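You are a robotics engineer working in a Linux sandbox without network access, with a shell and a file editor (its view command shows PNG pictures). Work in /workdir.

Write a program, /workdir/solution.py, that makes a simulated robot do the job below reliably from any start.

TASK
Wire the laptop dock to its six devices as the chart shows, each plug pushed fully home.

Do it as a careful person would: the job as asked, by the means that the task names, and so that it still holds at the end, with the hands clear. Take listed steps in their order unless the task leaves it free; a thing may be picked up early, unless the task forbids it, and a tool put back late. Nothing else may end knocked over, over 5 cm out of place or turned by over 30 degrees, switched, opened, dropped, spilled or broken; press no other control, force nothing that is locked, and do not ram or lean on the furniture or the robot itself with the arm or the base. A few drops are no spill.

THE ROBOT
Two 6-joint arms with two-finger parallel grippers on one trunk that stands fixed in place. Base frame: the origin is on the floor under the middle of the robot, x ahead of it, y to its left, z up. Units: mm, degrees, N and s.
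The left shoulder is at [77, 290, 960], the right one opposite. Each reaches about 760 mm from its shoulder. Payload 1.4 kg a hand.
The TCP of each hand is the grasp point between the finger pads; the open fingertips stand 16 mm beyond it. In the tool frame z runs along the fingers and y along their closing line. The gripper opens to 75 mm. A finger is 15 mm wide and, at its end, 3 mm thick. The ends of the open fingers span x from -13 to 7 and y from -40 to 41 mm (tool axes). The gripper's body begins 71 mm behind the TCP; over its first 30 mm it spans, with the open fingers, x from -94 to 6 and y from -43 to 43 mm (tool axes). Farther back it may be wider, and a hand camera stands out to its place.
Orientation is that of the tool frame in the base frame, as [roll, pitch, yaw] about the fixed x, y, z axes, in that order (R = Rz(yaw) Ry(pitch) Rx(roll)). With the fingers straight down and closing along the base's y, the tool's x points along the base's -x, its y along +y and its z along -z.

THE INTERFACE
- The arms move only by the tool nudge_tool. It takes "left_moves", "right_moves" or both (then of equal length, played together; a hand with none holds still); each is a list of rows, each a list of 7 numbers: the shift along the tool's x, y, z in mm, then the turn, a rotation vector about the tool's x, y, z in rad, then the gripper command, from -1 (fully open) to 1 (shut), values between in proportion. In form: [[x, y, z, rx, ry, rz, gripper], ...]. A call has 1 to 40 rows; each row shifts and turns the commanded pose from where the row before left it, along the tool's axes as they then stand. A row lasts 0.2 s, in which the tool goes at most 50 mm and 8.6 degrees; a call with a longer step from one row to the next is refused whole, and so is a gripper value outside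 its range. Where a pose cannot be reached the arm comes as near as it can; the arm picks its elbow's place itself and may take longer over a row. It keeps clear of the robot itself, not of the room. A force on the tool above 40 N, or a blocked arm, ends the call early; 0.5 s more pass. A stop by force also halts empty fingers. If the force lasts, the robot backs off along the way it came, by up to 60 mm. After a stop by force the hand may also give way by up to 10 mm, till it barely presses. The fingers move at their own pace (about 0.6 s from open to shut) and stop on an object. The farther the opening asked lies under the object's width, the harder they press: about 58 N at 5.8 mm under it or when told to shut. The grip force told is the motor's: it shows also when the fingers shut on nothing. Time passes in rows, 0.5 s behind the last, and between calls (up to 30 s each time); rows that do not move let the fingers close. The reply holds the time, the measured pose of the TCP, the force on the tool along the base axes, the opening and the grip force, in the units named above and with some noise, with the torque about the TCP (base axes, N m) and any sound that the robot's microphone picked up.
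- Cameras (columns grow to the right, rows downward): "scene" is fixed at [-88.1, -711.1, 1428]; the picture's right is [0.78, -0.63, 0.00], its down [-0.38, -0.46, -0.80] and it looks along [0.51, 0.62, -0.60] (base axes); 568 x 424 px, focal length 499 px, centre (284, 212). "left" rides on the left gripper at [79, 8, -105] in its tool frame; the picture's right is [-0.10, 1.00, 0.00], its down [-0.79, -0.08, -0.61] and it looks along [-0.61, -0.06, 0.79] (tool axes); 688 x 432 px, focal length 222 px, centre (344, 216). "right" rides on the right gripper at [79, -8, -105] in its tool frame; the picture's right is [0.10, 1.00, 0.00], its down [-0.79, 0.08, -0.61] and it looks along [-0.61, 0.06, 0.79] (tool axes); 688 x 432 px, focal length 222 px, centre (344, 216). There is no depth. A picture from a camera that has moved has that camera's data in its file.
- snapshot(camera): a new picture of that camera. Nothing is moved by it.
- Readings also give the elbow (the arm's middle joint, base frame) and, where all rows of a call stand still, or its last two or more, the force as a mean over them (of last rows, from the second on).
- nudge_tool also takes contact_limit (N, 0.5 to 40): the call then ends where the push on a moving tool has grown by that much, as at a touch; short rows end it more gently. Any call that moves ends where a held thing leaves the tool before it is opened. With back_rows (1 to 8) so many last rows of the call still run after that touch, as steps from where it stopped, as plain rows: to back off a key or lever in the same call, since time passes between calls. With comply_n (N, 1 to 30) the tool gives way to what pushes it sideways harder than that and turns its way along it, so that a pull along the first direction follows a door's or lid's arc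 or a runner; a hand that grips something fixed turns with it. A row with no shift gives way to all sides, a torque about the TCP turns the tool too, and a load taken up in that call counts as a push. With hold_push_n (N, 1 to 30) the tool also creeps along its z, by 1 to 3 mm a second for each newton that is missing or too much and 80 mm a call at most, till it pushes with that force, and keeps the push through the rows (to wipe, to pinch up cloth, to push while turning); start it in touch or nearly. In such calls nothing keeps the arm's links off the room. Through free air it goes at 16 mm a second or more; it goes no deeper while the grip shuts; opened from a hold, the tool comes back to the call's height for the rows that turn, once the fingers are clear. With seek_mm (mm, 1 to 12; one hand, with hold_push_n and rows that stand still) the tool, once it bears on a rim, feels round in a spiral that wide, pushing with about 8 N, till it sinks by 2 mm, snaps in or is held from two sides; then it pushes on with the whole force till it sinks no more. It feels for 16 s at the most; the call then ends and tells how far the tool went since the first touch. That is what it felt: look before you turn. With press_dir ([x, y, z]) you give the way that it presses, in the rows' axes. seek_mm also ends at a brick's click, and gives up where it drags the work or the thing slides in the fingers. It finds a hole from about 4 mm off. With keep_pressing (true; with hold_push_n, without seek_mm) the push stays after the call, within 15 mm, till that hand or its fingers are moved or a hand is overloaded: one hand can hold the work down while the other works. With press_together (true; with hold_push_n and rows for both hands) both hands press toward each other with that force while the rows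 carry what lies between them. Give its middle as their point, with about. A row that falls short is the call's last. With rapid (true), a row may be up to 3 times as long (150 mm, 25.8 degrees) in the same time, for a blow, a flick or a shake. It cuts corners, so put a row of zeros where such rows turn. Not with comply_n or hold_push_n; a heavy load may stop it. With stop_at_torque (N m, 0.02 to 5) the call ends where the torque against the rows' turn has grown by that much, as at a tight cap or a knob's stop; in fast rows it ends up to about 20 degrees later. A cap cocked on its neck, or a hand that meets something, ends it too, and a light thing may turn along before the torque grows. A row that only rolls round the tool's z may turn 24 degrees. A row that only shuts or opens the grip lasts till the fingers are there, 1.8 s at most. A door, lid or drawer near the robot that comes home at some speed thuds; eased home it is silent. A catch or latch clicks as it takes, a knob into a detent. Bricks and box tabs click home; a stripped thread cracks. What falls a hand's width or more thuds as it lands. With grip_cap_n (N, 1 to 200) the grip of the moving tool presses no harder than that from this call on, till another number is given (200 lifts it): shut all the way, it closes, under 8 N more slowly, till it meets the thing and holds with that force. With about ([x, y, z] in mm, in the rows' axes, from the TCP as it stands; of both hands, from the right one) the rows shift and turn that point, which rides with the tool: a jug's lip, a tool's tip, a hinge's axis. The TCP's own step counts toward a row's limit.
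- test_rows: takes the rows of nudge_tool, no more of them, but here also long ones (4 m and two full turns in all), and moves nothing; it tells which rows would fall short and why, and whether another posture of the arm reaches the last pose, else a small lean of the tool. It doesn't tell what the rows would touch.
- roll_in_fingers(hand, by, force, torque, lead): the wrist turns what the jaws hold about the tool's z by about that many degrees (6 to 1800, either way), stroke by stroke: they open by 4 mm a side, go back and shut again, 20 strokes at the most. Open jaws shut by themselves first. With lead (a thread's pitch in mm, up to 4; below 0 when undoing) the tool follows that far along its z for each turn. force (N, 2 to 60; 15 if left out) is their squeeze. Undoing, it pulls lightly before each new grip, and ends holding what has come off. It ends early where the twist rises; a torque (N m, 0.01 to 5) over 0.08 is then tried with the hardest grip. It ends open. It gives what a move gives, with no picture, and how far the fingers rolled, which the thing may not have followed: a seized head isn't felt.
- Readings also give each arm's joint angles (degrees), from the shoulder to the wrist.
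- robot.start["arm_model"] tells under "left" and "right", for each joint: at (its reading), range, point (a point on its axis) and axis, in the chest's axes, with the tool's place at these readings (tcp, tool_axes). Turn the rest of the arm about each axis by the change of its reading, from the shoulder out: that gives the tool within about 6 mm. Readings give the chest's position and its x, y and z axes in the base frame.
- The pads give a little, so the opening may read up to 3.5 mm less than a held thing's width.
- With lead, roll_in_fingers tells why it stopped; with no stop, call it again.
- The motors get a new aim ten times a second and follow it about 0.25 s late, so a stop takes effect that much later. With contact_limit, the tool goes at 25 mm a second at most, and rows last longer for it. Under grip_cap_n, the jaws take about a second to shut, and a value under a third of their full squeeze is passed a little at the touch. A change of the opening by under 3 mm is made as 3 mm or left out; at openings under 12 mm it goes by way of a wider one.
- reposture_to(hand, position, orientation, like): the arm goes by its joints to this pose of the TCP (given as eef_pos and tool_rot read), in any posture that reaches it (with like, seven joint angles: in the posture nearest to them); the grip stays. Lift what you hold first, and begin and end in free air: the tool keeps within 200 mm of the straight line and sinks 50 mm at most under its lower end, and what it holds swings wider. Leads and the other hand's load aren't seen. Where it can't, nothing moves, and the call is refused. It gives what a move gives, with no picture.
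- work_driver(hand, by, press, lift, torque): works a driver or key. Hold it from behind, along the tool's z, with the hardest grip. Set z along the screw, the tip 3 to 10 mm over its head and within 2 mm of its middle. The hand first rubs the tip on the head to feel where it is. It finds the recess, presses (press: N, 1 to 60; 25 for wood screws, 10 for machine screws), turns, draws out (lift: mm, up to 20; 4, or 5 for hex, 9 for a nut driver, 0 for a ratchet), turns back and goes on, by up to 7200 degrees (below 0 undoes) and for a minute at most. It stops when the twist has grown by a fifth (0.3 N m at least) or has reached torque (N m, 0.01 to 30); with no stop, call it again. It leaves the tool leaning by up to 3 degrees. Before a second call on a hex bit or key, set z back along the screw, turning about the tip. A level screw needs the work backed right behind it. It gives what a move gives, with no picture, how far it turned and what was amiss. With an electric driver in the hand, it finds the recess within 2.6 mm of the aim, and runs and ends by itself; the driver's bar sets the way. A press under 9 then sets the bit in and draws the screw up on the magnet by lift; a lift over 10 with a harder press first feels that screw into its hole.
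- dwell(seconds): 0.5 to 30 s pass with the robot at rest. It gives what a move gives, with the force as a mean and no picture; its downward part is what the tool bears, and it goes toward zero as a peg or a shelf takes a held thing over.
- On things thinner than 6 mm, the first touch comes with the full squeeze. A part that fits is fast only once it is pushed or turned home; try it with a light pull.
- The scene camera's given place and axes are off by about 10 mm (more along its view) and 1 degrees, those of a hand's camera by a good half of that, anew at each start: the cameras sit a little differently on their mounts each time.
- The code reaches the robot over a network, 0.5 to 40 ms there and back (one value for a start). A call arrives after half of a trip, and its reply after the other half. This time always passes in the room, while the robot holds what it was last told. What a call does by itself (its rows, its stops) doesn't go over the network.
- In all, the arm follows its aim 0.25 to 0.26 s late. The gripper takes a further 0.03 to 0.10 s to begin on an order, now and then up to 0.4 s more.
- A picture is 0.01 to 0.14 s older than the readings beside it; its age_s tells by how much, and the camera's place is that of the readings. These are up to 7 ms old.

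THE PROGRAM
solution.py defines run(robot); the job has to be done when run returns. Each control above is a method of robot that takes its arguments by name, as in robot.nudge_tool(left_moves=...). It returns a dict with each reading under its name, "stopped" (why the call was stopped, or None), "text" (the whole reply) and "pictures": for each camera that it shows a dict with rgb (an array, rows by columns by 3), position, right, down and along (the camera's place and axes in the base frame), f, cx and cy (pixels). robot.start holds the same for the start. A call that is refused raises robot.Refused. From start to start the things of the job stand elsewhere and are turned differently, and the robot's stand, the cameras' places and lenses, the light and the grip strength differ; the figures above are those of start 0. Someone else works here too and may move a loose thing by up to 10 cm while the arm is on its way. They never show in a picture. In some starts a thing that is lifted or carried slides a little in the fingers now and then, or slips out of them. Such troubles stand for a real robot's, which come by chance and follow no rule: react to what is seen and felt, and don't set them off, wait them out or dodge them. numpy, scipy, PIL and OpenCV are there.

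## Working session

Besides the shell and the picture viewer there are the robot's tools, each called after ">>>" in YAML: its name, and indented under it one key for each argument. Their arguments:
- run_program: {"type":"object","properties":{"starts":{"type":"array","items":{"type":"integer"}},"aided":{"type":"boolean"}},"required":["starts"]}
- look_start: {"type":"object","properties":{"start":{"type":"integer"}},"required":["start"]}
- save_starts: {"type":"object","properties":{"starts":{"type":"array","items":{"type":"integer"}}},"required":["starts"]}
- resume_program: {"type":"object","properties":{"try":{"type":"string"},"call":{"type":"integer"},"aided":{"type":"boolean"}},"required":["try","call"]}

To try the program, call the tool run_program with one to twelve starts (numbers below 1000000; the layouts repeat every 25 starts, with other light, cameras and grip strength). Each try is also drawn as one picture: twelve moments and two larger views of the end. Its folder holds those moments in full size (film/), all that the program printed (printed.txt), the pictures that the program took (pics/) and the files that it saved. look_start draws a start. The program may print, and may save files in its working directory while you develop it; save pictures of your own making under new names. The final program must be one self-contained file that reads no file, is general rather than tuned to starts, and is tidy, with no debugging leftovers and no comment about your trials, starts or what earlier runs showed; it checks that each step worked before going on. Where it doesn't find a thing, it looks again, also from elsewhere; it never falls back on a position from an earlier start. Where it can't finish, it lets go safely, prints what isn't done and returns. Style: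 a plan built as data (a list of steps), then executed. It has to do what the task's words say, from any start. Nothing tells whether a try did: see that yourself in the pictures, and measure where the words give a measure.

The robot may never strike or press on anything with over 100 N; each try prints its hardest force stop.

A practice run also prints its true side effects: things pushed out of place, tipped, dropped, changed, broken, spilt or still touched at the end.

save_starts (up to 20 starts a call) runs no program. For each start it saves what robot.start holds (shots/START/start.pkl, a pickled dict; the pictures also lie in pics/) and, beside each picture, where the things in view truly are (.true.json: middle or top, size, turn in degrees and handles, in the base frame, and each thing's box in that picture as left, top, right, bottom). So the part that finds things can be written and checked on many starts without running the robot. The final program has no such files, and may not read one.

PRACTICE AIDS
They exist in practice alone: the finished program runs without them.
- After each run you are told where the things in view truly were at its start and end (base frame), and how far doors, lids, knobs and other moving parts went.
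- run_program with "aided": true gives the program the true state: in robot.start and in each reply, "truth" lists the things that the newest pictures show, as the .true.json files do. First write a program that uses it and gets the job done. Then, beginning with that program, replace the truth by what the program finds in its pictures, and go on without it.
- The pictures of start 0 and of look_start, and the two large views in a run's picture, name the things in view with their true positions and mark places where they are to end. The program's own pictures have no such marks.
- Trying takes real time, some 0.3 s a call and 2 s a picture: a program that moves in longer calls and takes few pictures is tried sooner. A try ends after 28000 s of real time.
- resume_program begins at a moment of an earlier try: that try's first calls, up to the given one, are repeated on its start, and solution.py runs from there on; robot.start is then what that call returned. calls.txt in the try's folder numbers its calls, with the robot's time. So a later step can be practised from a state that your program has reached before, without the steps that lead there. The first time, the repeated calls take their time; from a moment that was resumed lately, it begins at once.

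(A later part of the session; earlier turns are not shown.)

View /workdir/v/a.png

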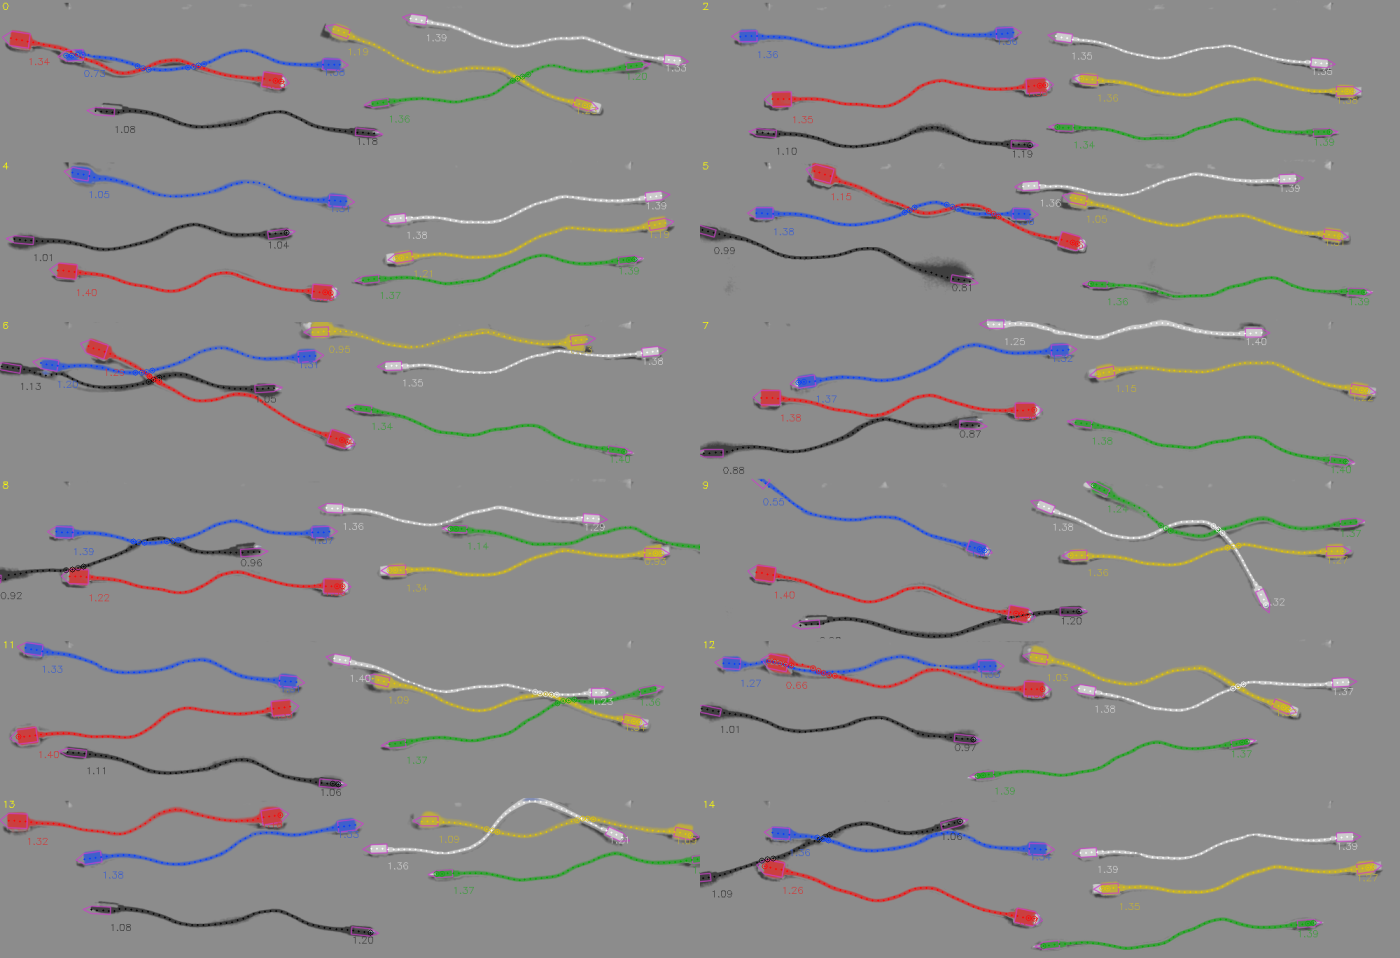

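```bash
cd /workdir && wc -l src/*.py && cat xdev.py && cat build.py && cat sl.py sq.sh
```

```text
  271 src/a_geometry.py
  308 src/b_view.py
  130 src/b_wires.py
  296 src/c_arm.py
  557 src/d_job.py
 1562 total
import pickle, glob, copy, traceback, time
np.set_printoptions(precision=1, suppress=True, linewidth=200)
class Spy:
    def __init__(s, robot, n=0):
        s.r, s.n, s.start, s.Refused, s.t = robot, n, robot.start, robot.Refused, 0
    def __getattr__(s, k):
        f = getattr(s.r, k)
        def g(**kw):
            rep = f(**kw); s.n += 1; s.t = rep.get('time', s.t)
            if rep.get('truth'): s.truth = rep['truth']
            t = rep.get('text', '')
            if k != 'snapshot' and (rep.get('stopped') or 'heard' in t): note('   !', [l for l in t.split('\n') if not l.startswith(('left', 'right', 'chest', 'time'))])
            return rep
        return g
VIEWS, OUT, SPY = open('log.pkl', 'wb'), open('log.txt', 'w') if __name__ != 'core' else None, [None]
def show(T):
    return '(%.1f %.1f %.1f | r%.1f p%.1f y%.1f)' % (*T[:3, 3], *Rotation.from_matrix(T[:3, :3]).as_euler('xyz', degrees=True))
def note(*a):
    print('[%d %.0fs]' % (SPY[0].n, SPY[0].t), *a, file=OUT, flush=True)
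def keep(tag, side, view, **kw):
    pickle.dump(dict(tag=tag, side=side, n=SPY[0].n, jpg=cv2.imencode('.jpg', np.clip(view.image, 0, 255).astype(np.uint8), [cv2.IMWRITE_JPEG_QUALITY, 96, cv2.IMWRITE_JPEG_SAMPLING_FACTOR, cv2.IMWRITE_JPEG_SAMPLING_FACTOR_444])[1], f=view.f, centre=view.centre, mount=view.mount, opening=view.opening, camera=view.camera, located=view.located, **kw), VIEWS)
def truth(arm, colour, P):
    T = SPY[0].__dict__.get('truth')
    T = [t for t in (T.get('things') if isinstance(T, dict) else T) or [] if t['name'] == colour + ' plug']
    if not T: return ''
    B = SPY[0].__dict__.setdefault('B', arm.to_board)
    t = min(T, key=lambda t: norm(carry(B, t['centre']) - P[:3, 3]))
    return 'TRUE %s y%s t%s' % (carry(B, t['centre']), t.get('yaw', 0) + 90, t.get('tilt'))
def log(tag, *a):
    if a and isinstance(a[0], Arm):
        arm, view, colour, P, fit = a; b = view.fit_of_board
        keep(tag, arm.side, view, P=P, colour=colour, tool=arm.tool)
        note(tag, colour, show(P), fit and 'share %.2f/%.0f d %s' % (fit.share, fit.count, fit.twist), 'board %.2f/%.0f %s' % (b.share, b.count, b.twist), 'open %.1f' % arm.opening, truth(arm, colour, P))
    else:
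        note(tag, *[show(x) if getattr(x, 'shape', 0) == (4, 4) else '%s %s' % (x.arm.side, show(x.grip @ hand((0, 0, 0)))) if isinstance(x, Way) else '%.2f' % x if isinstance(x, float) else ' '.join('%s>%s' % tuple(s) for s in x) if isinstance(x, list) else x for x in a])
_init = TableMap.__init__
def init_(s, views, *a):
    _init(s, views, *a)
    for v in views: keep('survey', '', v, hidden=np.packbits(v.hidden))
    note('survey', ['%.2f' % v.fit_of_board.share for v in views])
TableMap.__init__ = init_
_connect = Job.do
def connect_(job, *a):
    d = dict(job.__dict__); d.pop('robot'); d['table'] = d['load'] = None; d['troubles'] = {}; d['arms'] = [{k: v for k, v in x.__dict__.items() if k not in ('robot', 'reply')} for x in job.arms]
    pickle.dump(d, open('state_%d.pkl' % SPY[0].n, 'wb')); note('=== STEP', *a[0])
    return _connect(job, *a)
Job.do = connect_
def restore(folder, n):
    d = pickle.load(open('/workdir/runs/%s/state_%d.pkl' % (folder, n), 'rb')); SPY[0].n = n
    job = Job.__new__(Job); job.snagged = set(); job.ajar, job.load, job.troubles, job.surveys = set(), None, {}, 0; job.__dict__.update(d); job.robot = SPY[0]; job.arms = []
    for x in d['arms']:
        a = Arm.__new__(Arm); a.sounds = []; x.pop('heard', 0); a.__dict__.update(x); a.local = untwist(a.local) if a.local.ndim == 2 else a.local; a.robot = SPY[0]; job.arms.append(a)
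    return job
_run = run
def run(robot):
    SPY[0] = Spy(robot)
    try: (globals().get('experiment') or _run)(SPY[0])
    except Exception: note(traceback.format_exc()); raise
    finally:
        VIEWS.close(); note('end')
import sys,glob
src=''.join(open(f).read() for f in sorted(glob.glob('/workdir/src/*.py')))
open('/workdir/core.py','w').write(src.rstrip()+'\n')
open('/workdir/solution.py','w').write(src.rstrip()+'\n'+''.join('\n\n'+open(f).read() for f in sys.argv[1:]))
import sys,re
f=sys.argv[1]; out=''
for l in open(f):
    m=re.match(r'\[(\d+) (\d+)s\] +(\S+) ?(.*)',l)
    if not m:
        if len(sys.argv)>2: out+='\n'+l.rstrip()[:160]
        continue
    n,t,tag,r=m.groups(); b=[','.join(x.split()) for x in re.findall(r'\[([^\]]*)\]',r)]
    sh=re.search(r'share (\S+)',r)
    if tag=='===': out+='\n[%s %ss] %s:'%(n,t,r[5:])
    elif tag=='offer': out+=' o(%s)'%b[1]
    elif tag=='lean': out+=' P%s(%s)'%(r.split()[0],b[0].split(',')[0]) if r.split()[0]!='0.50' else ''
    elif tag=='hand': out+=' H(%s %s)'%(sh[1],','.join(b[0].split(',')[i] for i in (0,1,2,4)))
    elif tag=='gap': out+=' G(%s %s)'%(sh[1],b[0].split(',')[0])
    elif tag=='down': out+=' d(%s)'%b[0]
    elif tag=='shut': out+=' s'+r
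    elif tag=='sight': out+=' '+sh[1].split('/')[0][1:]
    elif tag=='survey': out+=' S%d'%(r.count(',')+1)
    elif tag=='connect': out+=' @(%s)'%','.join('%.0f'%float(x) for x in re.search(r'\((\S+) (\S+) .*? y(\S+)\)',r).groups())+(' '+re.search(r'(left|right|None)',r)[1][0].upper())
    elif tag=='aside': out+=' ASIDE(%s)'%','.join('%.0f'%float(x) for x in re.findall(r'\((\S+) (\S+) [^)]*? y(\S+)\)',r)[-1])
    elif tag=='!': out+=' !'+re.sub(r"[\[\]']|heard: |stops so far: \d+,? ?|; the commanded.*",'',r)[:170]
    elif tag=='hover': out+=' h%.0f'%sum(float(x)**2 for x in b[0].split(','))**.5
    elif tag=='missed': out+=' MISS'
    elif tag=='plan': out+='\nPLAN '+r
    else: out+=' <%s %s>'%(tag,r[:110]) if tag!='end' else '\n[%s %ss] end'%(n,t)
out=re.sub(r',? ?the hardest at \d+ N|(, )*stopped in row \d+ \((left|right) hand\): |\(the readings[^>]*','',out).replace('the arm was blocked','B').replace('the force on the tool passed its limit at','F')
print(out)
#!/bin/bash
# sq.sh RUN START [from] [to] : very compact log
python3 sl.py runs/$1_start$2/log.txt | sed -E 's/ o\([^)]*\)/o/g; s/ H\([^)]*\) MISS/ M/g; s/ H\(([0-9.]+)[^)]*\)/ H\1/g; s/ \.[0-9][0-9]//g; s/ d\([^,]*,[^,]*,([^)]*)\)/ d\1/g; s/ P0\([^)]*\)/p/g; s/\/[0-9]+ / /g; s/ h[0-9]+//g' | cut -c1-${5:-330} | sed -n "${3:-1},${4:-99}p"
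```

```bash
cd /workdir && cat src/d_job.py
```

```text
# ---------------------------------------------------------------------------------------------- the job

MOST_TRIES = 12  # at one step, counting the moves that only free or turn its plug
SURVEYS = (((-120, 130), (-120, 390)), ((-60, 40), (-120, 230), (-60, 330), (-120, 470)))  # to each side
CLEAR = 0.65  # the score of a plug that is clearly seen
PUSH, PUSHES = np.array([1, 0, -0.05]), (22, 29, 33, 36, 36)  # the way of a push, and its forces in N
SPOTS = grid(np.arange(-4, 4.1, 0.25), np.arange(-5, 5.1, 0.25))  # where a hole may be, from where it seems to be


class Snagged(Stuck):
    """A plug can't be taken as it lies."""


class Way(namedtuple("Way", "arm grip")):
    """A way to hold a plug: the arm, and its tool in the plug's frame."""

    def serves(self, plugs, elbow=25):
        """Whether the arm can take each of these plugs so, and lift it."""
        return np.all([self.arm.reaches(shifted(plugs @ self.grip, (0, 0, up)), elbow) for up in (0, 55)], axis=0)


def ends_of(colour):
    """A lead's two sockets, the left one first."""
    return sorted(("dock", LEADS[colour].device), key=lambda end: -socket_y(colour, end))


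def middle_of(plug, colour):
    return carry(plug, (-LEADS[colour].body[0] / 2, 0, 0))


def flat(plug, colour):
    return placed((*plug[:2, 3], LEADS[colour].body[2] / 2), heading_of(plug))


def log(*a):
    pass


class Job:
    def __init__(self, robot):
        self.robot, self.arms = robot, [Arm(robot, side) for side in ("left", "right")]
        self.home, self.ajar, self.snagged = set(), set(), set()  # snagged: the fingers didn't get round its plug
        self.table, self.wires, self.loose, self.load = None, {}, {}, None
        self.tries, self.troubles, self.chance = Counter(), {}, np.random.default_rng(0)

    # -- getting to know the scene

    def get_bearings(self, arm):
        start = View(self.robot.start["pictures"][arm.side], arm.mount, arm.opening)
        arm.take_stock()
        if not arm.calibrate(start):
            arm.move(shifted(arm.tool, (0, 40 * arm.sign, 0)) @ placed((0, 0, 0), pitch=-20))
            if not arm.calibrate(arm.snapshot()):
                raise Stuck("the %s camera doesn't show the fingers" % arm.side)
        arm.set_opening(7)
        for x, y, z, tilt in ((380, 140, 890, 30), (390, 200, 920, 20), (360, 140, 950, 25), (400, 260, 880, 35)):
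            arm.move(arm.to_board @ hand((x, y * arm.sign, z), 0, tilt), speed=42)
            if arm.find_board(arm.snapshot()):
                break
        else:
            raise Stuck("the board with the dock wasn't found")
        y = carry(arm.to_board, (400, 260 * arm.sign, 0))[1]
        for heading in (45 * arm.sign, -45 * arm.sign):
            arm.move(hand((-100, y, 85), heading, 25), speed=42)
            arm.look()
        self.park(arm)

    def park(self, arm):
        x, y, _ = carry(arm.to_board, (290, 400 * arm.sign, 0))
        goal = hand((x, min(y, 480), 220), 0, 20)
        if norm(arm.tool[:3, 3] - goal[:3, 3]) > 30:
            arm.travel(goal)

    def take_turn(self, arm):
        for other in self.arms:
            if other is not arm:
                self.park(other)

    def look(self, arm):
        """A picture in which the plugs in the sockets don't count."""
        view = arm.snapshot()
        for colour, end in self.home | self.ajar:
            length, width, height = LEADS[colour].body
            view.hide(inv(view.camera) @ socket_pose(colour, end), prism(-length - 12, 0, section(width + 3, height + 3)))
        arm.locate(view)
        return view

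    def look_down(self, arm, x, y):
        """A list with a picture of the table about here, or empty if the arm doesn't get there."""
        poses = (hand((np.clip(x - back, -150, -70), y + more * arm.sign, z), 0, tilt)
                 for more in (0, 50, -50, 100, -100)
                 for back, tilt, z in ((30, 5, 130), (65, 5, 130), (65, 15, 145), (100, 25, 170)))
        goal = next((T for T in poses if arm.reaches(T)), None)
        if goal is None:
            return []
        self.take_turn(arm)
        arm.travel(goal, opening=7)
        return [self.look(arm)]

    def survey(self, places):
        """Pictures of the table from over these places on each side."""
        arms = sorted(self.arms, key=lambda arm: arm.tool[2, 3])
        return [view for arm in arms for x, y in places for view in self.look_down(arm, x, y * arm.sign)]

    def map_leads(self, views):
        """Finds how the leads lie, and pairs each loose plug with a socket: left with left."""
        seated = self.home | self.ajar
        self.table, self.loose = TableMap(views, seated), {}
        for colour in LEADS:
            ends = sorted(ends_of(colour), key=lambda end: (colour, end) not in seated)
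            tied = tuple((colour, end) in seated for end in ends)
            course, plugs = self.table.find_lead(colour, ends[:sum(tied)])
            if plugs[1][0] == np.inf > plugs[0][0] or not any(tied) and course[0].imag < course[-1].imag:
                course, plugs = course[::-1], plugs[::-1]
            self.wires[colour] = Wire(colour, tuple(ends), tied, course, self.table.covered(colour, course), False)
            self.loose.update({Step(colour, end): plug for end, plug in zip(ends, plugs) if (colour, end) not in seated})

    def others(self, colour):
        return [wire for wire in self.wires.values() if wire.colour != colour]

    def arms_for(self, y):
        return sorted(self.arms, key=lambda arm: -arm.sign * carry(inv(arm.to_board), (0, y, 0))[1])

    # -- choosing a hold

    def can_take(self, way, plug, colour):
        return way.serves(plug) and clearance(plug @ way.grip, LEADS[colour].body[1] + 8, self.home | self.ajar) > 2.5

    def ways_in(self, colour, end):
        """The holds in which an arm can push the plug home, the best first."""
        length, _, height = LEADS[colour].body
        socket, ways = socket_pose(colour, end), []
        for askew in (0, 6, -6, 12, -12):
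            for tilt, back in ((30, -2), (21, 2)):
                grip = hand((-length - back, 0, -height / 2), 0, tilt)
                turned = placed((4 - length, 0, 0), askew) @ pose(at=(length - 4, 0, 0)) @ grip
                ways += [Way(arm, turned) for arm in self.arms_for(socket[1, 3]) if arm.reaches(socket @ grip, elbow=32)]
        return ways

    def resting_place(self, way, plug, colour, end):
        """The best free place to lay a plug in this hold and take it to its socket from, and its cost."""
        length, _, height = LEADS[colour].body
        trials = grid(np.arange(-190, -55, 10), plug[1, 3] + np.arange(-240, 241, 12), np.arange(-120, 121, 15))
        places = np.array([placed((x, y, height / 2), heading) for x, y, heading in trials])
        fronts, aheads = trials[:, :2] @ (1, 1j), turn(trials[:, 2])
        tails, tail = fronts - (length + 40) * aheads, carry(plug, (-length - 40, 0, 0))[:2] @ (1, 1j)
        costs = (400 * sum(other.crowds(colour, fronts, aheads, 14) for other in self.others(colour))
                 + abs(wrap(trials[:, 2] - heading_of(plug))) + 0.5 * abs(tails - tail)
                 + 20 * np.maximum(0, abs(tails.real + 122) - 72))
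        for other in ends_of(colour):
            if (colour, other) in self.home:
                costs += 20 * np.maximum(0, abs(tails + 60 - 1j * socket_y(colour, other)) - 220)
        good = np.any([np.all([onward.serves(places @ placed((0, 0, 0), more), elbow=36) for more in (-20, 20)], 0)
                       for onward in self.ways_in(colour, end)[:2]], 0)
        costs += np.where(good, 0, 1000 + 5 * abs(trials[:, 2]) + 2 * abs(trials[:, 1] - socket_y(colour, end)))
        costs[~way.serves(places, elbow=30)] = np.inf
        return places[costs.argmin()], costs.min()

    def detour(self, plug, colour, end):
        """A hold on the plug and a place to lay it, from where it is better taken to its socket; or None."""
        length, _, height = LEADS[colour].body
        grips = [hand((-length / 2 - 6.5 * np.cos(np.radians(h)), 0, -height / 2), h, 5) for h in (0, 180)]
        grips.append(hand((2 - length, 0, -height / 2), 0, 30))
        ways = [Way(arm, grip) for grip in grips for arm in self.arms]
        options = [(way, *self.resting_place(way, plug, colour, end)) for way in ways if self.can_take(way, plug, colour)]
        way, place, cost = min(options, key=lambda option: option[2], default=(None, None, np.inf))
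        return (way, place) if cost < np.inf else None

    # -- handling a plug

    def sight(self, arm, plug, colour, leeway):
        """The plug's pose after a close look, and whether it was seen; it is expected within the leeway."""
        view = self.look(arm)
        fit = view.fit_plug(inv(view.camera) @ plug, colour, spread(leeway, leeway, 1, 1, 2, 1.3 * leeway))
        log("sight", arm, view, colour, plug @ twist(fit.twist), fit)
        return (plug @ twist(fit.twist), True) if fit.share > 0.35 else (plug, False)

    def take(self, way, plug, colour):
        """Grips the plug and returns its pose in the tool's frame."""
        arm, (_, width, height) = way.arm, LEADS[colour].body
        askew = abs(np.sin(np.radians(heading_of(way.grip @ hand((0, 0, 0))))))
        self.take_turn(arm)
        arm.travel(shifted(plug @ way.grip, (0, 0, 50)), opening=width + 20)
        plug, seen = self.sight(arm, plug, colour, 5)
        if not seen:
            raise Snagged("the %s plug doesn't lie as it seemed to" % colour)
        for room in (13, 7, 5.5):
            opening = width + room + 14 * askew
            while opening > width + room and clearance(flat(plug, colour) @ way.grip, opening, self.home) < 2.5:
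                opening -= 1
            arm.set_opening(opening)
            arm.hover(shifted(flat(plug, colour) @ way.grip, (0, 0, height + 7)), within=room / 4)
            plug, _ = self.sight(arm, plug, colour, 2)
            tool = flat(plug, colour) @ way.grip
            arm.move(shifted(tool, (0, 0, height + 3)), shifted(tool, (0, 0, -6)), speed=4, shake=True)
            miss = (inv(flat(plug, colour)) @ arm.tool)[:3, 3] - way.grip[:3, 3]
            log("down", miss, arm.force)
            if miss[2] < 3.3:
                plug, _ = self.sight(arm, plug, colour, 1.5)
                arm.open_to(0)
                log("shut", arm.opening - width)
                if -3 < arm.opening - width < 0.8:
                    held = self.squared(inv(arm.tool) @ flat(plug, colour), colour)
                    self.load = arm, held
                    return held
            if miss[2] < 6.5:
                arm.open_to(width + 26)
            arm.move(shifted(arm.tool, (0, 0, 22)), speed=8)
        raise Snagged("the fingers didn't close on the %s plug alone" % colour)

    @staticmethod
    def squared(held, colour):
        """The pose that the flat pads give a plug as they close."""
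        side = np.array([0, np.sign(held[1, 1]), 0])
        nose = held[:3, 0] * (1, 0, 1) / norm(held[::2, 0])
        turn = np.c_[nose, side, np.cross(nose, side)]
        return pose(turn, middle_of(held, colour) * (1, 0, 1) + nose * LEADS[colour].body[0] / 2)

    def check_hold(self, arm, colour):
        if arm.opening < LEADS[colour].body[1] - 3.5:
            raise Stuck("the %s plug slipped out of the fingers" % colour)

    def let_go(self, arm, colour):
        self.load, arm.bias = None, np.zeros(6)
        arm.open_to(LEADS[colour].body[1] + 8)
        arm.move(shifted(arm.tool, (0, 0, 45)) @ pose(at=(0, 0, -10)), speed=15)

    def lift(self, arm, held, colour, height):
        """The tool's way up with a plug; first it draws the nose from under whatever may lie on it."""
        plug = arm.tool @ held
        back = -plug[:3, 0] * (1, 1, 0) * LEADS[colour].nose
        back[0] = np.clip(back[0], min(0, -180 - plug[0, 3]), max(0, -60 - plug[0, 3]))
        return [shifted(arm.tool, back + (0, 0, up)) for up in (3, height)]

    def lay_down(self, arm, held, colour, place):
        tool = place @ inv(held)
        arm.move(shifted(tool, (0, 0, 24)), speed=15)
        arm.move(shifted(tool, (0, 0, -1)), speed=6)
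        self.let_go(arm, colour)

    def turn_aside(self, plug, colour, end):
        """Lays the plug where it is better taken from. Like the next two, it returns whether it found a way to."""
        detour = self.detour(plug, colour, end)
        if detour is None:
            return False
        way, place = detour
        log("aside", way, place)
        held = self.take(way, plug, colour)
        way.arm.move(*self.lift(way.arm, held, colour, 26), speed=8)
        self.lay_down(way.arm, held, colour, place)
        return True

    def rake_out(self, plug, colour):
        """Draws a plug away from the board by the cable behind it."""
        if middle_of(plug, colour)[0] < -70:
            return False
        x, y, _ = carry(plug, (-LEADS[colour].body[0] - 28, 0, 0))
        for arm in sorted(self.arms, key=lambda arm: -arm.sign * y):
            for heading in (90, -90, 80, -80):
                start = hand((min(-4, x + 35), y - 6 * np.sign(heading), 0), heading, 0, -18 * np.sign(heading))
                if (all(arm.reaches(shifted(start, by)) for by in ((0, 0, 0), (0, 0, 60), (-80, 0, 0)))
                        and clearance(shifted(start, (-12, 0, 0)), 0, self.home | self.ajar) > 4):
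                    self.take_turn(arm)
                    arm.travel(shifted(start, (-25, 0, 55)), opening=0)
                    self.look(arm)
                    arm.hover(shifted(start, (-4, 0, 14)))
                    self.look(arm)
                    arm.move(shifted(start, (2, 0, 10)), shifted(start, (2, 0, -4)), speed=3, shake=True)
                    log("rake", arm.tool[:3, 3] - start[:3, 3], arm.force)
                    arm.move(shifted(start, (-70, 0, -3)), speed=6)
                    arm.move(shifted(start, (-62, 0, 45)), speed=15)
                    return True
        return False

    def drags(self, wire):
        """The ways to draw a plug along by its cable, each as its cost, the joint to be gripped and the pull."""
        others, course, options = self.others(wire.colour), wire.course, []
        for joint in range(7, 28, 2):
            along = np.exp(1j * np.angle(course[joint + 1] - course[joint - 1]))
            pulls = along * np.outer(turn(np.arange(-100, 101, 25)), (40, 75, 115)).ravel()
            sweeps = np.linspace(0, pulls, 9, axis=1)[:, 1:]
            after = wire.led([joint - 1, joint + 1], sweeps[..., None] + course[[joint - 1, joint + 1]])
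            room = min(other.gaps(course[joint - 2:joint + 3]).min() for other in others)
            shows = self.table.at(self.table.leads[wire.colour], course[joint - 1:joint + 2]).mean()
            ploughed = np.min([other.gaps(course[joint] + sweeps).min(1) for other in others], axis=0)
            stray = np.maximum(abs(after.course[:, :8].real + 120) - 78, 0).max(1) + np.maximum(-222 - after.course.real, 0).max(1)
            taut = abs(course[joint] + pulls - course[-4]) - LINK * (LINKS - joint - 9) if wire.tied[1] else 0
            costs = (sum(after.hindered_by(other) for other in others) + 0.3 * after.hinders(others) + stray / 25
                     + np.clip((12 - room) / 6, 0, 3) + 3 * (shows < 0.5) + 0.3 * np.clip(1 - ploughed / 10, 0, 1)
                     + np.maximum(taut, 0) / 5 + 0.012 * joint + 0.001 * abs(pulls))
            options += zip(costs + self.chance.uniform(0, 0.1, len(costs)), [joint] * len(costs), pulls)
        return sorted(options, key=lambda option: option[0])

    def drag_out(self, wire, dearest):
        """Grips the cable where it lies free and draws the plug to a free place, if that can be done at this cost."""
        for cost, joint, pull in takewhile(lambda option: option[0] < dearest, self.drags(wire)):
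            at, along = wire.course[joint], wire.course[joint - 1] - wire.course[joint + 1]
            spot, pull = placed((at.real, at.imag, 0), np.angle(along, deg=True)), np.array([pull.real, pull.imag, 0])
            for way in (Way(arm, hand((-6.5 * np.cos(np.radians(h)), 0, 0), h)) for h in (0, 180) for arm in self.arms):
                if all(way.serves(shifted(spot, by)) and clearance(shifted(spot, by) @ way.grip, 17, self.home | self.ajar) > 3
                       for by in (0 * pull, pull / 2, pull)):
                    log("drag", spot, pull, cost)
                    tool = self.take_cable(way, spot, wire.colour)
                    way.arm.move(shifted(tool, (0, 0, 5)), shifted(tool, 1.05 * pull + (0, 0, 5)), speed=6)
                    self.let_go(way.arm, wire.colour)
                    return True
        return False

    def take_cable(self, way, spot, colour):
        """Grips a cable at about this spot and returns the tool's pose."""
        arm, sides = way.arm, np.arange(-12, 13)
        self.take_turn(arm)
        arm.travel(shifted(spot @ way.grip, (0, 0, 60)), opening=17)
        table, (at, along) = TableMap([self.look(arm)], self.home), flat_place(spot)
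        shows = table.at(table.leads[colour], at + along * (1j * sides[:, None] + mesh(np.arange(-9, 10, 3), (-1, 1))))
        side = sides[np.argmax(shows.mean(1) - 0.02 * abs(sides))]
        tool = spot @ pose(at=(0, side, 0)) @ way.grip
        arm.hover(shifted(tool, (0, 0, 18)))
        arm.move(shifted(tool, (0, 0, -6)), speed=4, shake=True)
        arm.open_to(0)
        log("cable", float(side), arm.tool[:3, 3] - tool[:3, 3], arm.opening)
        if not 0.8 < arm.opening < 4.5:
            self.let_go(arm, colour)
            raise Snagged("the fingers didn't close on the %s cable alone" % colour)
        return tool

    # -- plugging in

    def seen_in_hand(self, arm, held, colour):
        """The plug's pose in the fingers, corrected by its outline in a new picture."""
        self.check_hold(arm, colour)
        view, seen = self.look(arm), inv(arm.mount) @ held
        for cov in (spread(1.5, 0.8, 2.5, 1, 2, 1), spread(3, 1.5, 5, 1, 6, 1)):
            fit = view.fit_plug(seen, colour, cov, rear=colour == "black")
            log("hand", arm, view, colour, arm.tool @ held @ twist(fit.twist), fit)
            if fit.share > 0.4:
                return held @ twist(fit.twist)
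        return held

    @staticmethod
    def lean(arm, held, at, forces, shake=False):
        """Pushes the plug straight on at this place with these forces, one a row. Returns where it then is."""
        q = arm.solve(pose(at=at) @ inv(held), arm.q)
        bend = arm.bend(q, PUSH, at)
        aims = [q + arm.bias + force * bend + shake * (-1) ** i * SHAKE for i, force in enumerate(forces)]
        arm.play(aims, rapid=max(forces) > 15)
        log("lean", max(forces), untwist(arm.tool @ held), arm.force)
        return (arm.tool @ held)[:3, 3]

    def offer(self, arm, held, colour, socket, spot, steer):
        """Sets the nose lightly against the socket and steers it to a spot there. Returns where its tip then is."""
        nose, shallowest = LEADS[colour].nose, np.inf
        for _ in range(6):
            arm.move(shifted(socket, steer + (-nose, *spot)) @ inv(held), speed=1.5, shake=True)
            tip = carry(arm.tool @ held, (nose, 0, 0)) - socket[:3, 3]
            log("offer", spot, tip, steer)
            if tip[0] < -5:
                steer[0] = min(steer[0] + 4, 14)
                continue
            if norm((tip[1:] - spot) / (0.7, 0.9)) < 1 or tip[0] > shallowest + 1.5:
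                break
            shallowest = min(shallowest, tip[0])
            steer[:] = tip[0] + 4, *(steer[1:] - np.clip(tip[1:] - spot, -2.5, 2.5))
        if (abs(tip) > (8, 6, 7)).any():
            raise Stuck("something keeps the %s plug off its socket" % colour)
        return tip

    def enter(self, arm, held, colour, socket):
        """Tries the likeliest spots till the nose sticks in the hole. Returns the plug's pose in the fingers."""
        chances, steer = np.exp(-norm(SPOTS / (1.0, 1.5), axis=1) ** 2 / 2), np.array([6.0, 0, 0])
        for count in range(8):
            tip = self.offer(arm, held, colour, socket, SPOTS[chances.argmax()], steer)
            self.check_hold(arm, colour)
            touch = (arm.tool @ held)[:3, 3]
            pushed = self.lean(arm, held, touch + (3, 0, 0), (4, 8, 11, 13, 13, 13, 9, 5, 2))
            if "snap" in " ".join(arm.sounds) or pushed[0] > touch[0] + 4 and norm(pushed[1:] - touch[1:]) < 3:
                return held
            if self.lean(arm, held, pushed, (0, -1, -1.3, -1.3, -1.3, -1.3), shake=True)[0] > pushed[0] - 2:
                return held
            if count == 0:
                ray = held[:3, 3] - arm.mount[:3, 3]
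                held, steer[0] = shifted(held, -tip[0] * ray / (ray @ held[:3, 0])), 4
            before, held = held, self.seen_in_hand(arm, held, colour)
            log("missed", tip, (inv(before) @ held)[:3, 3])
            chances *= 1 - (0.85 if count else 0.4) * np.exp(-norm(SPOTS - tip[1:], axis=1) ** 2 / 1.5)
        raise Stuck("the %s plug doesn't find its hole" % colour)

    def push_home(self, arm, held, colour, end, forces):
        """Pushes a little harder each time till the plug snaps home, lets go and looks."""
        entry = at = (arm.tool @ held)[:3, 3]
        snapped = arm.heard("snap")
        for force in forces:
            if snapped:
                break
            if norm(at[1:] - entry[1:]) > 3.2 or abs(at[2] - SOCKET_Z) > 5:
                raise Stuck("the %s plug slides off the %s's socket" % (colour, end))
            at = self.lean(arm, held, np.r_[at[0] + 2, entry[1:]], (5, 10, 14, force, force, 14, 9, 4, 1))
            snapped = arm.heard("snap")
        self.lean(arm, held, at, (0.5,))
        self.let_go(arm, colour)
        gap = self.gap(arm, colour, end)
        if gap is not None and gap < (3 if snapped else 0.5) or snapped and gap is None:
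            return self.home.add(Step(colour, end))
        if gap is not None:
            self.ajar.add(Step(colour, end))
        raise Stuck("the %s plug didn't snap into the %s" % (colour, end))

    def gap(self, arm, colour, end):
        """How far a plug stands out of its socket; None if none is seen in it."""
        view, socket = self.look(arm), socket_pose(colour, end)
        fit = view.fit_plug(inv(view.camera) @ socket, colour, spread(4, 0.5, 0.4, 1, 1, 1))
        log("gap", arm, view, colour, socket @ twist(fit.twist), fit)
        return -fit.twist[0] if fit.share > 0.45 and -fit.twist[0] < LEADS[colour].nose else None

    def plug_in(self, way, plug, wire):
        arm, colour, end = way.arm, wire.colour, wire.ends[0]
        socket = socket_pose(colour, end)
        _, (x, y, heading) = wire.plugged(self.others(colour), lambda stop: way.serves(placed((*stop[:2], 20), stop[2])))
        held = self.take(way, plug, colour)
        drawn, raised = self.lift(arm, held, colour, 50)
        log("via", np.array([x, y, heading]))
        arm.move(drawn, speed=8)
        arm.move(raised, shifted(raised, (min(0, -60 - (raised @ held)[0, 3]), 0, 0)),
                 placed((min(x, -60), y, 54), heading) @ inv(held), shifted(socket, (-65, 0, 25)) @ inv(held), speed=22)
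        self.check_hold(arm, colour)
        arm.hover(shifted(socket, (-LEADS[colour].nose - 7, 0, 0)) @ inv(held), speed=12, within=3.5)
        arm.heard("snap")
        self.push_home(arm, self.enter(arm, self.seen_in_hand(arm, held, colour), colour, socket), colour, end, PUSHES[:2])

    def over_socket(self, colour, end):
        """Brings the open hand over a socket and returns the hold for its plug."""
        way = self.ways_in(colour, end)[0]
        self.take_turn(way.arm)
        way.arm.travel(shifted(socket_pose(colour, end) @ way.grip, (-5, 0, 45)), opening=LEADS[colour].body[1] + 10)
        return way

    def push_again(self, colour, end):
        """Takes a plug that sits part way in its socket and pushes it home."""
        self.ajar.discard((colour, end))
        arm, grip = self.over_socket(colour, end)
        gap = self.gap(arm, colour, end)
        if gap is None:
            raise Stuck("the %s plug has left the %s" % (colour, end))
        plug = shifted(socket_pose(colour, end), (-gap, 0, 0))
        arm.hover(shifted(plug @ grip, (0, 0, 16)))
        self.look(arm)
        arm.move(plug @ grip, speed=4, shake=True)
        arm.open_to(0)
        self.check_hold(arm, colour)
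        self.load = arm, inv(arm.tool) @ plug
        self.push_home(*self.load, colour, end, PUSHES)

    def inspect(self):
        """Looks at every plug that counts as home."""
        for colour, end in sorted(self.home, key=lambda step: socket_y(*step)):
            arm = self.over_socket(colour, end).arm
            self.home.remove((colour, end))
            gap = self.gap(arm, colour, end)
            if gap is not None:
                (self.home if gap < 1.5 else self.ajar).add(Step(colour, end))

    def do(self, step):
        """Takes a plug home, or else a part of the way: it frees it, or lays it where it is better taken from."""
        if step in self.ajar:
            return self.push_again(*step)
        (score, plug), wire = self.loose[step], self.wires[step.colour].starting_at(step.end)
        if abs(wire.course[0] - wire.socket) < 35 and abs(heading_of(plug)) < 35:
            if self.gap(self.over_socket(*step).arm, *step) is not None:
                return self.push_again(*step)
        way = next((way for way in self.ways_in(*step) if self.can_take(way, plug, step.colour)), None)
        hindrance = max(wire.hindered_by(other) for other in self.others(step.colour))
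        log("connect", *step, plug, way, score, float(hindrance))
        if step in self.snagged or (hindrance > 0.5 or score < CLEAR) and self.tries[step] % 3:
            self.snagged.discard(step)
            if self.drag_out(wire, 2.0):
                return None
        if way:
            return self.plug_in(way, plug, wire)
        if not (self.turn_aside(plug, *step) or self.drag_out(wire, 1.2) or self.rake_out(plug, step.colour)
                or self.drag_out(wire, 6.0)):
            raise Stuck("no good hold on the %s plug was found" % step.colour)
        return None

    def recover(self, colour, end):
        """Lays down what a hand still holds, lifts the hands off the table and lets any cable drop from them."""
        if self.load:
            arm, held = self.load
            with suppress(Stuck):
                self.check_hold(arm, colour)
                x, _, z = (arm.tool @ held)[:3, 3]
                arm.move(shifted(arm.tool, (min(0, -30 - x), 0, 0)), shifted(arm.tool, (min(0, -70 - x), 0, 45 - z)), speed=10)
                self.lay_down(arm, held, colour, self.resting_place(Way(arm, inv(held)), arm.tool @ held, colour, end)[0])
            if self.load:
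                with suppress(Stuck):
                    self.let_go(arm, colour)
        for arm in self.arms:
            arm.rise()
            if 60 < arm.tool[2, 3] < 150:
                arm.open_to(60)

    # -- the plan

    def missing(self):
        """The steps that aren't done, the dock's from the outside in and then the devices' from the inside out."""
        steps = [Step(colour, end) for colour in LEADS for end in ends_of(colour) if (colour, end) not in self.home]
        return sorted(steps, key=lambda step: abs(socket_y(*step)) * (-1 if step.end == "dock" else 1))

    def plan(self):
        """The steps that are still to be tried, in the best order for the leads as they lie now. Where the first one's
        plug isn't clear to see, it looks from more places."""
        steps = [step for step in self.missing() if self.tries[step] < MOST_TRIES]
        if not steps or self.ajar.intersection(steps):
            return sorted(steps, key=lambda step: step not in self.ajar)
        views = []
        for places in SURVEYS:
            views += self.survey(places)
            self.map_leads(views)
            steps = best_order(steps, self.wires, {step: 0.1 * (self.tries[step] // 5) for step in steps})
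            if self.loose[steps[0]][0] > CLEAR:
                break
        log("plan", steps)
        return steps

    def execute(self, plan):
        """Works through the plan. As each move shifts other leads, too, the rest of it is put in order anew after each."""
        while plan:
            step = plan[0]
            self.tries[step] += 1
            try:
                self.do(step)
            except Stuck as trouble:
                log("stuck", trouble)
                self.troubles[step] = trouble
                if isinstance(trouble, Snagged):
                    self.snagged.add(step)
                self.recover(*step)
            if any([arm.heard("pop") for arm in self.arms]) or len(plan) == 1 and step in self.home:
                self.inspect()
            plan = self.plan()


def run(robot):
    job = Job(robot)
    try:
        for arm in job.arms:
            job.get_bearings(arm)
    except Stuck as trouble:
        print("Nothing is done: %s." % trouble)
        return
    for _ in range(4):
        with suppress(Stuck):
            job.execute(job.plan())
    for arm in job.arms:
        with suppress(Stuck):
            job.park(arm)
    for step in job.missing():
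        print("Not done: the %s lead isn't home in the %s (%s)." % (*step, job.troubles.get(step, "its plug wasn't reached")))
```

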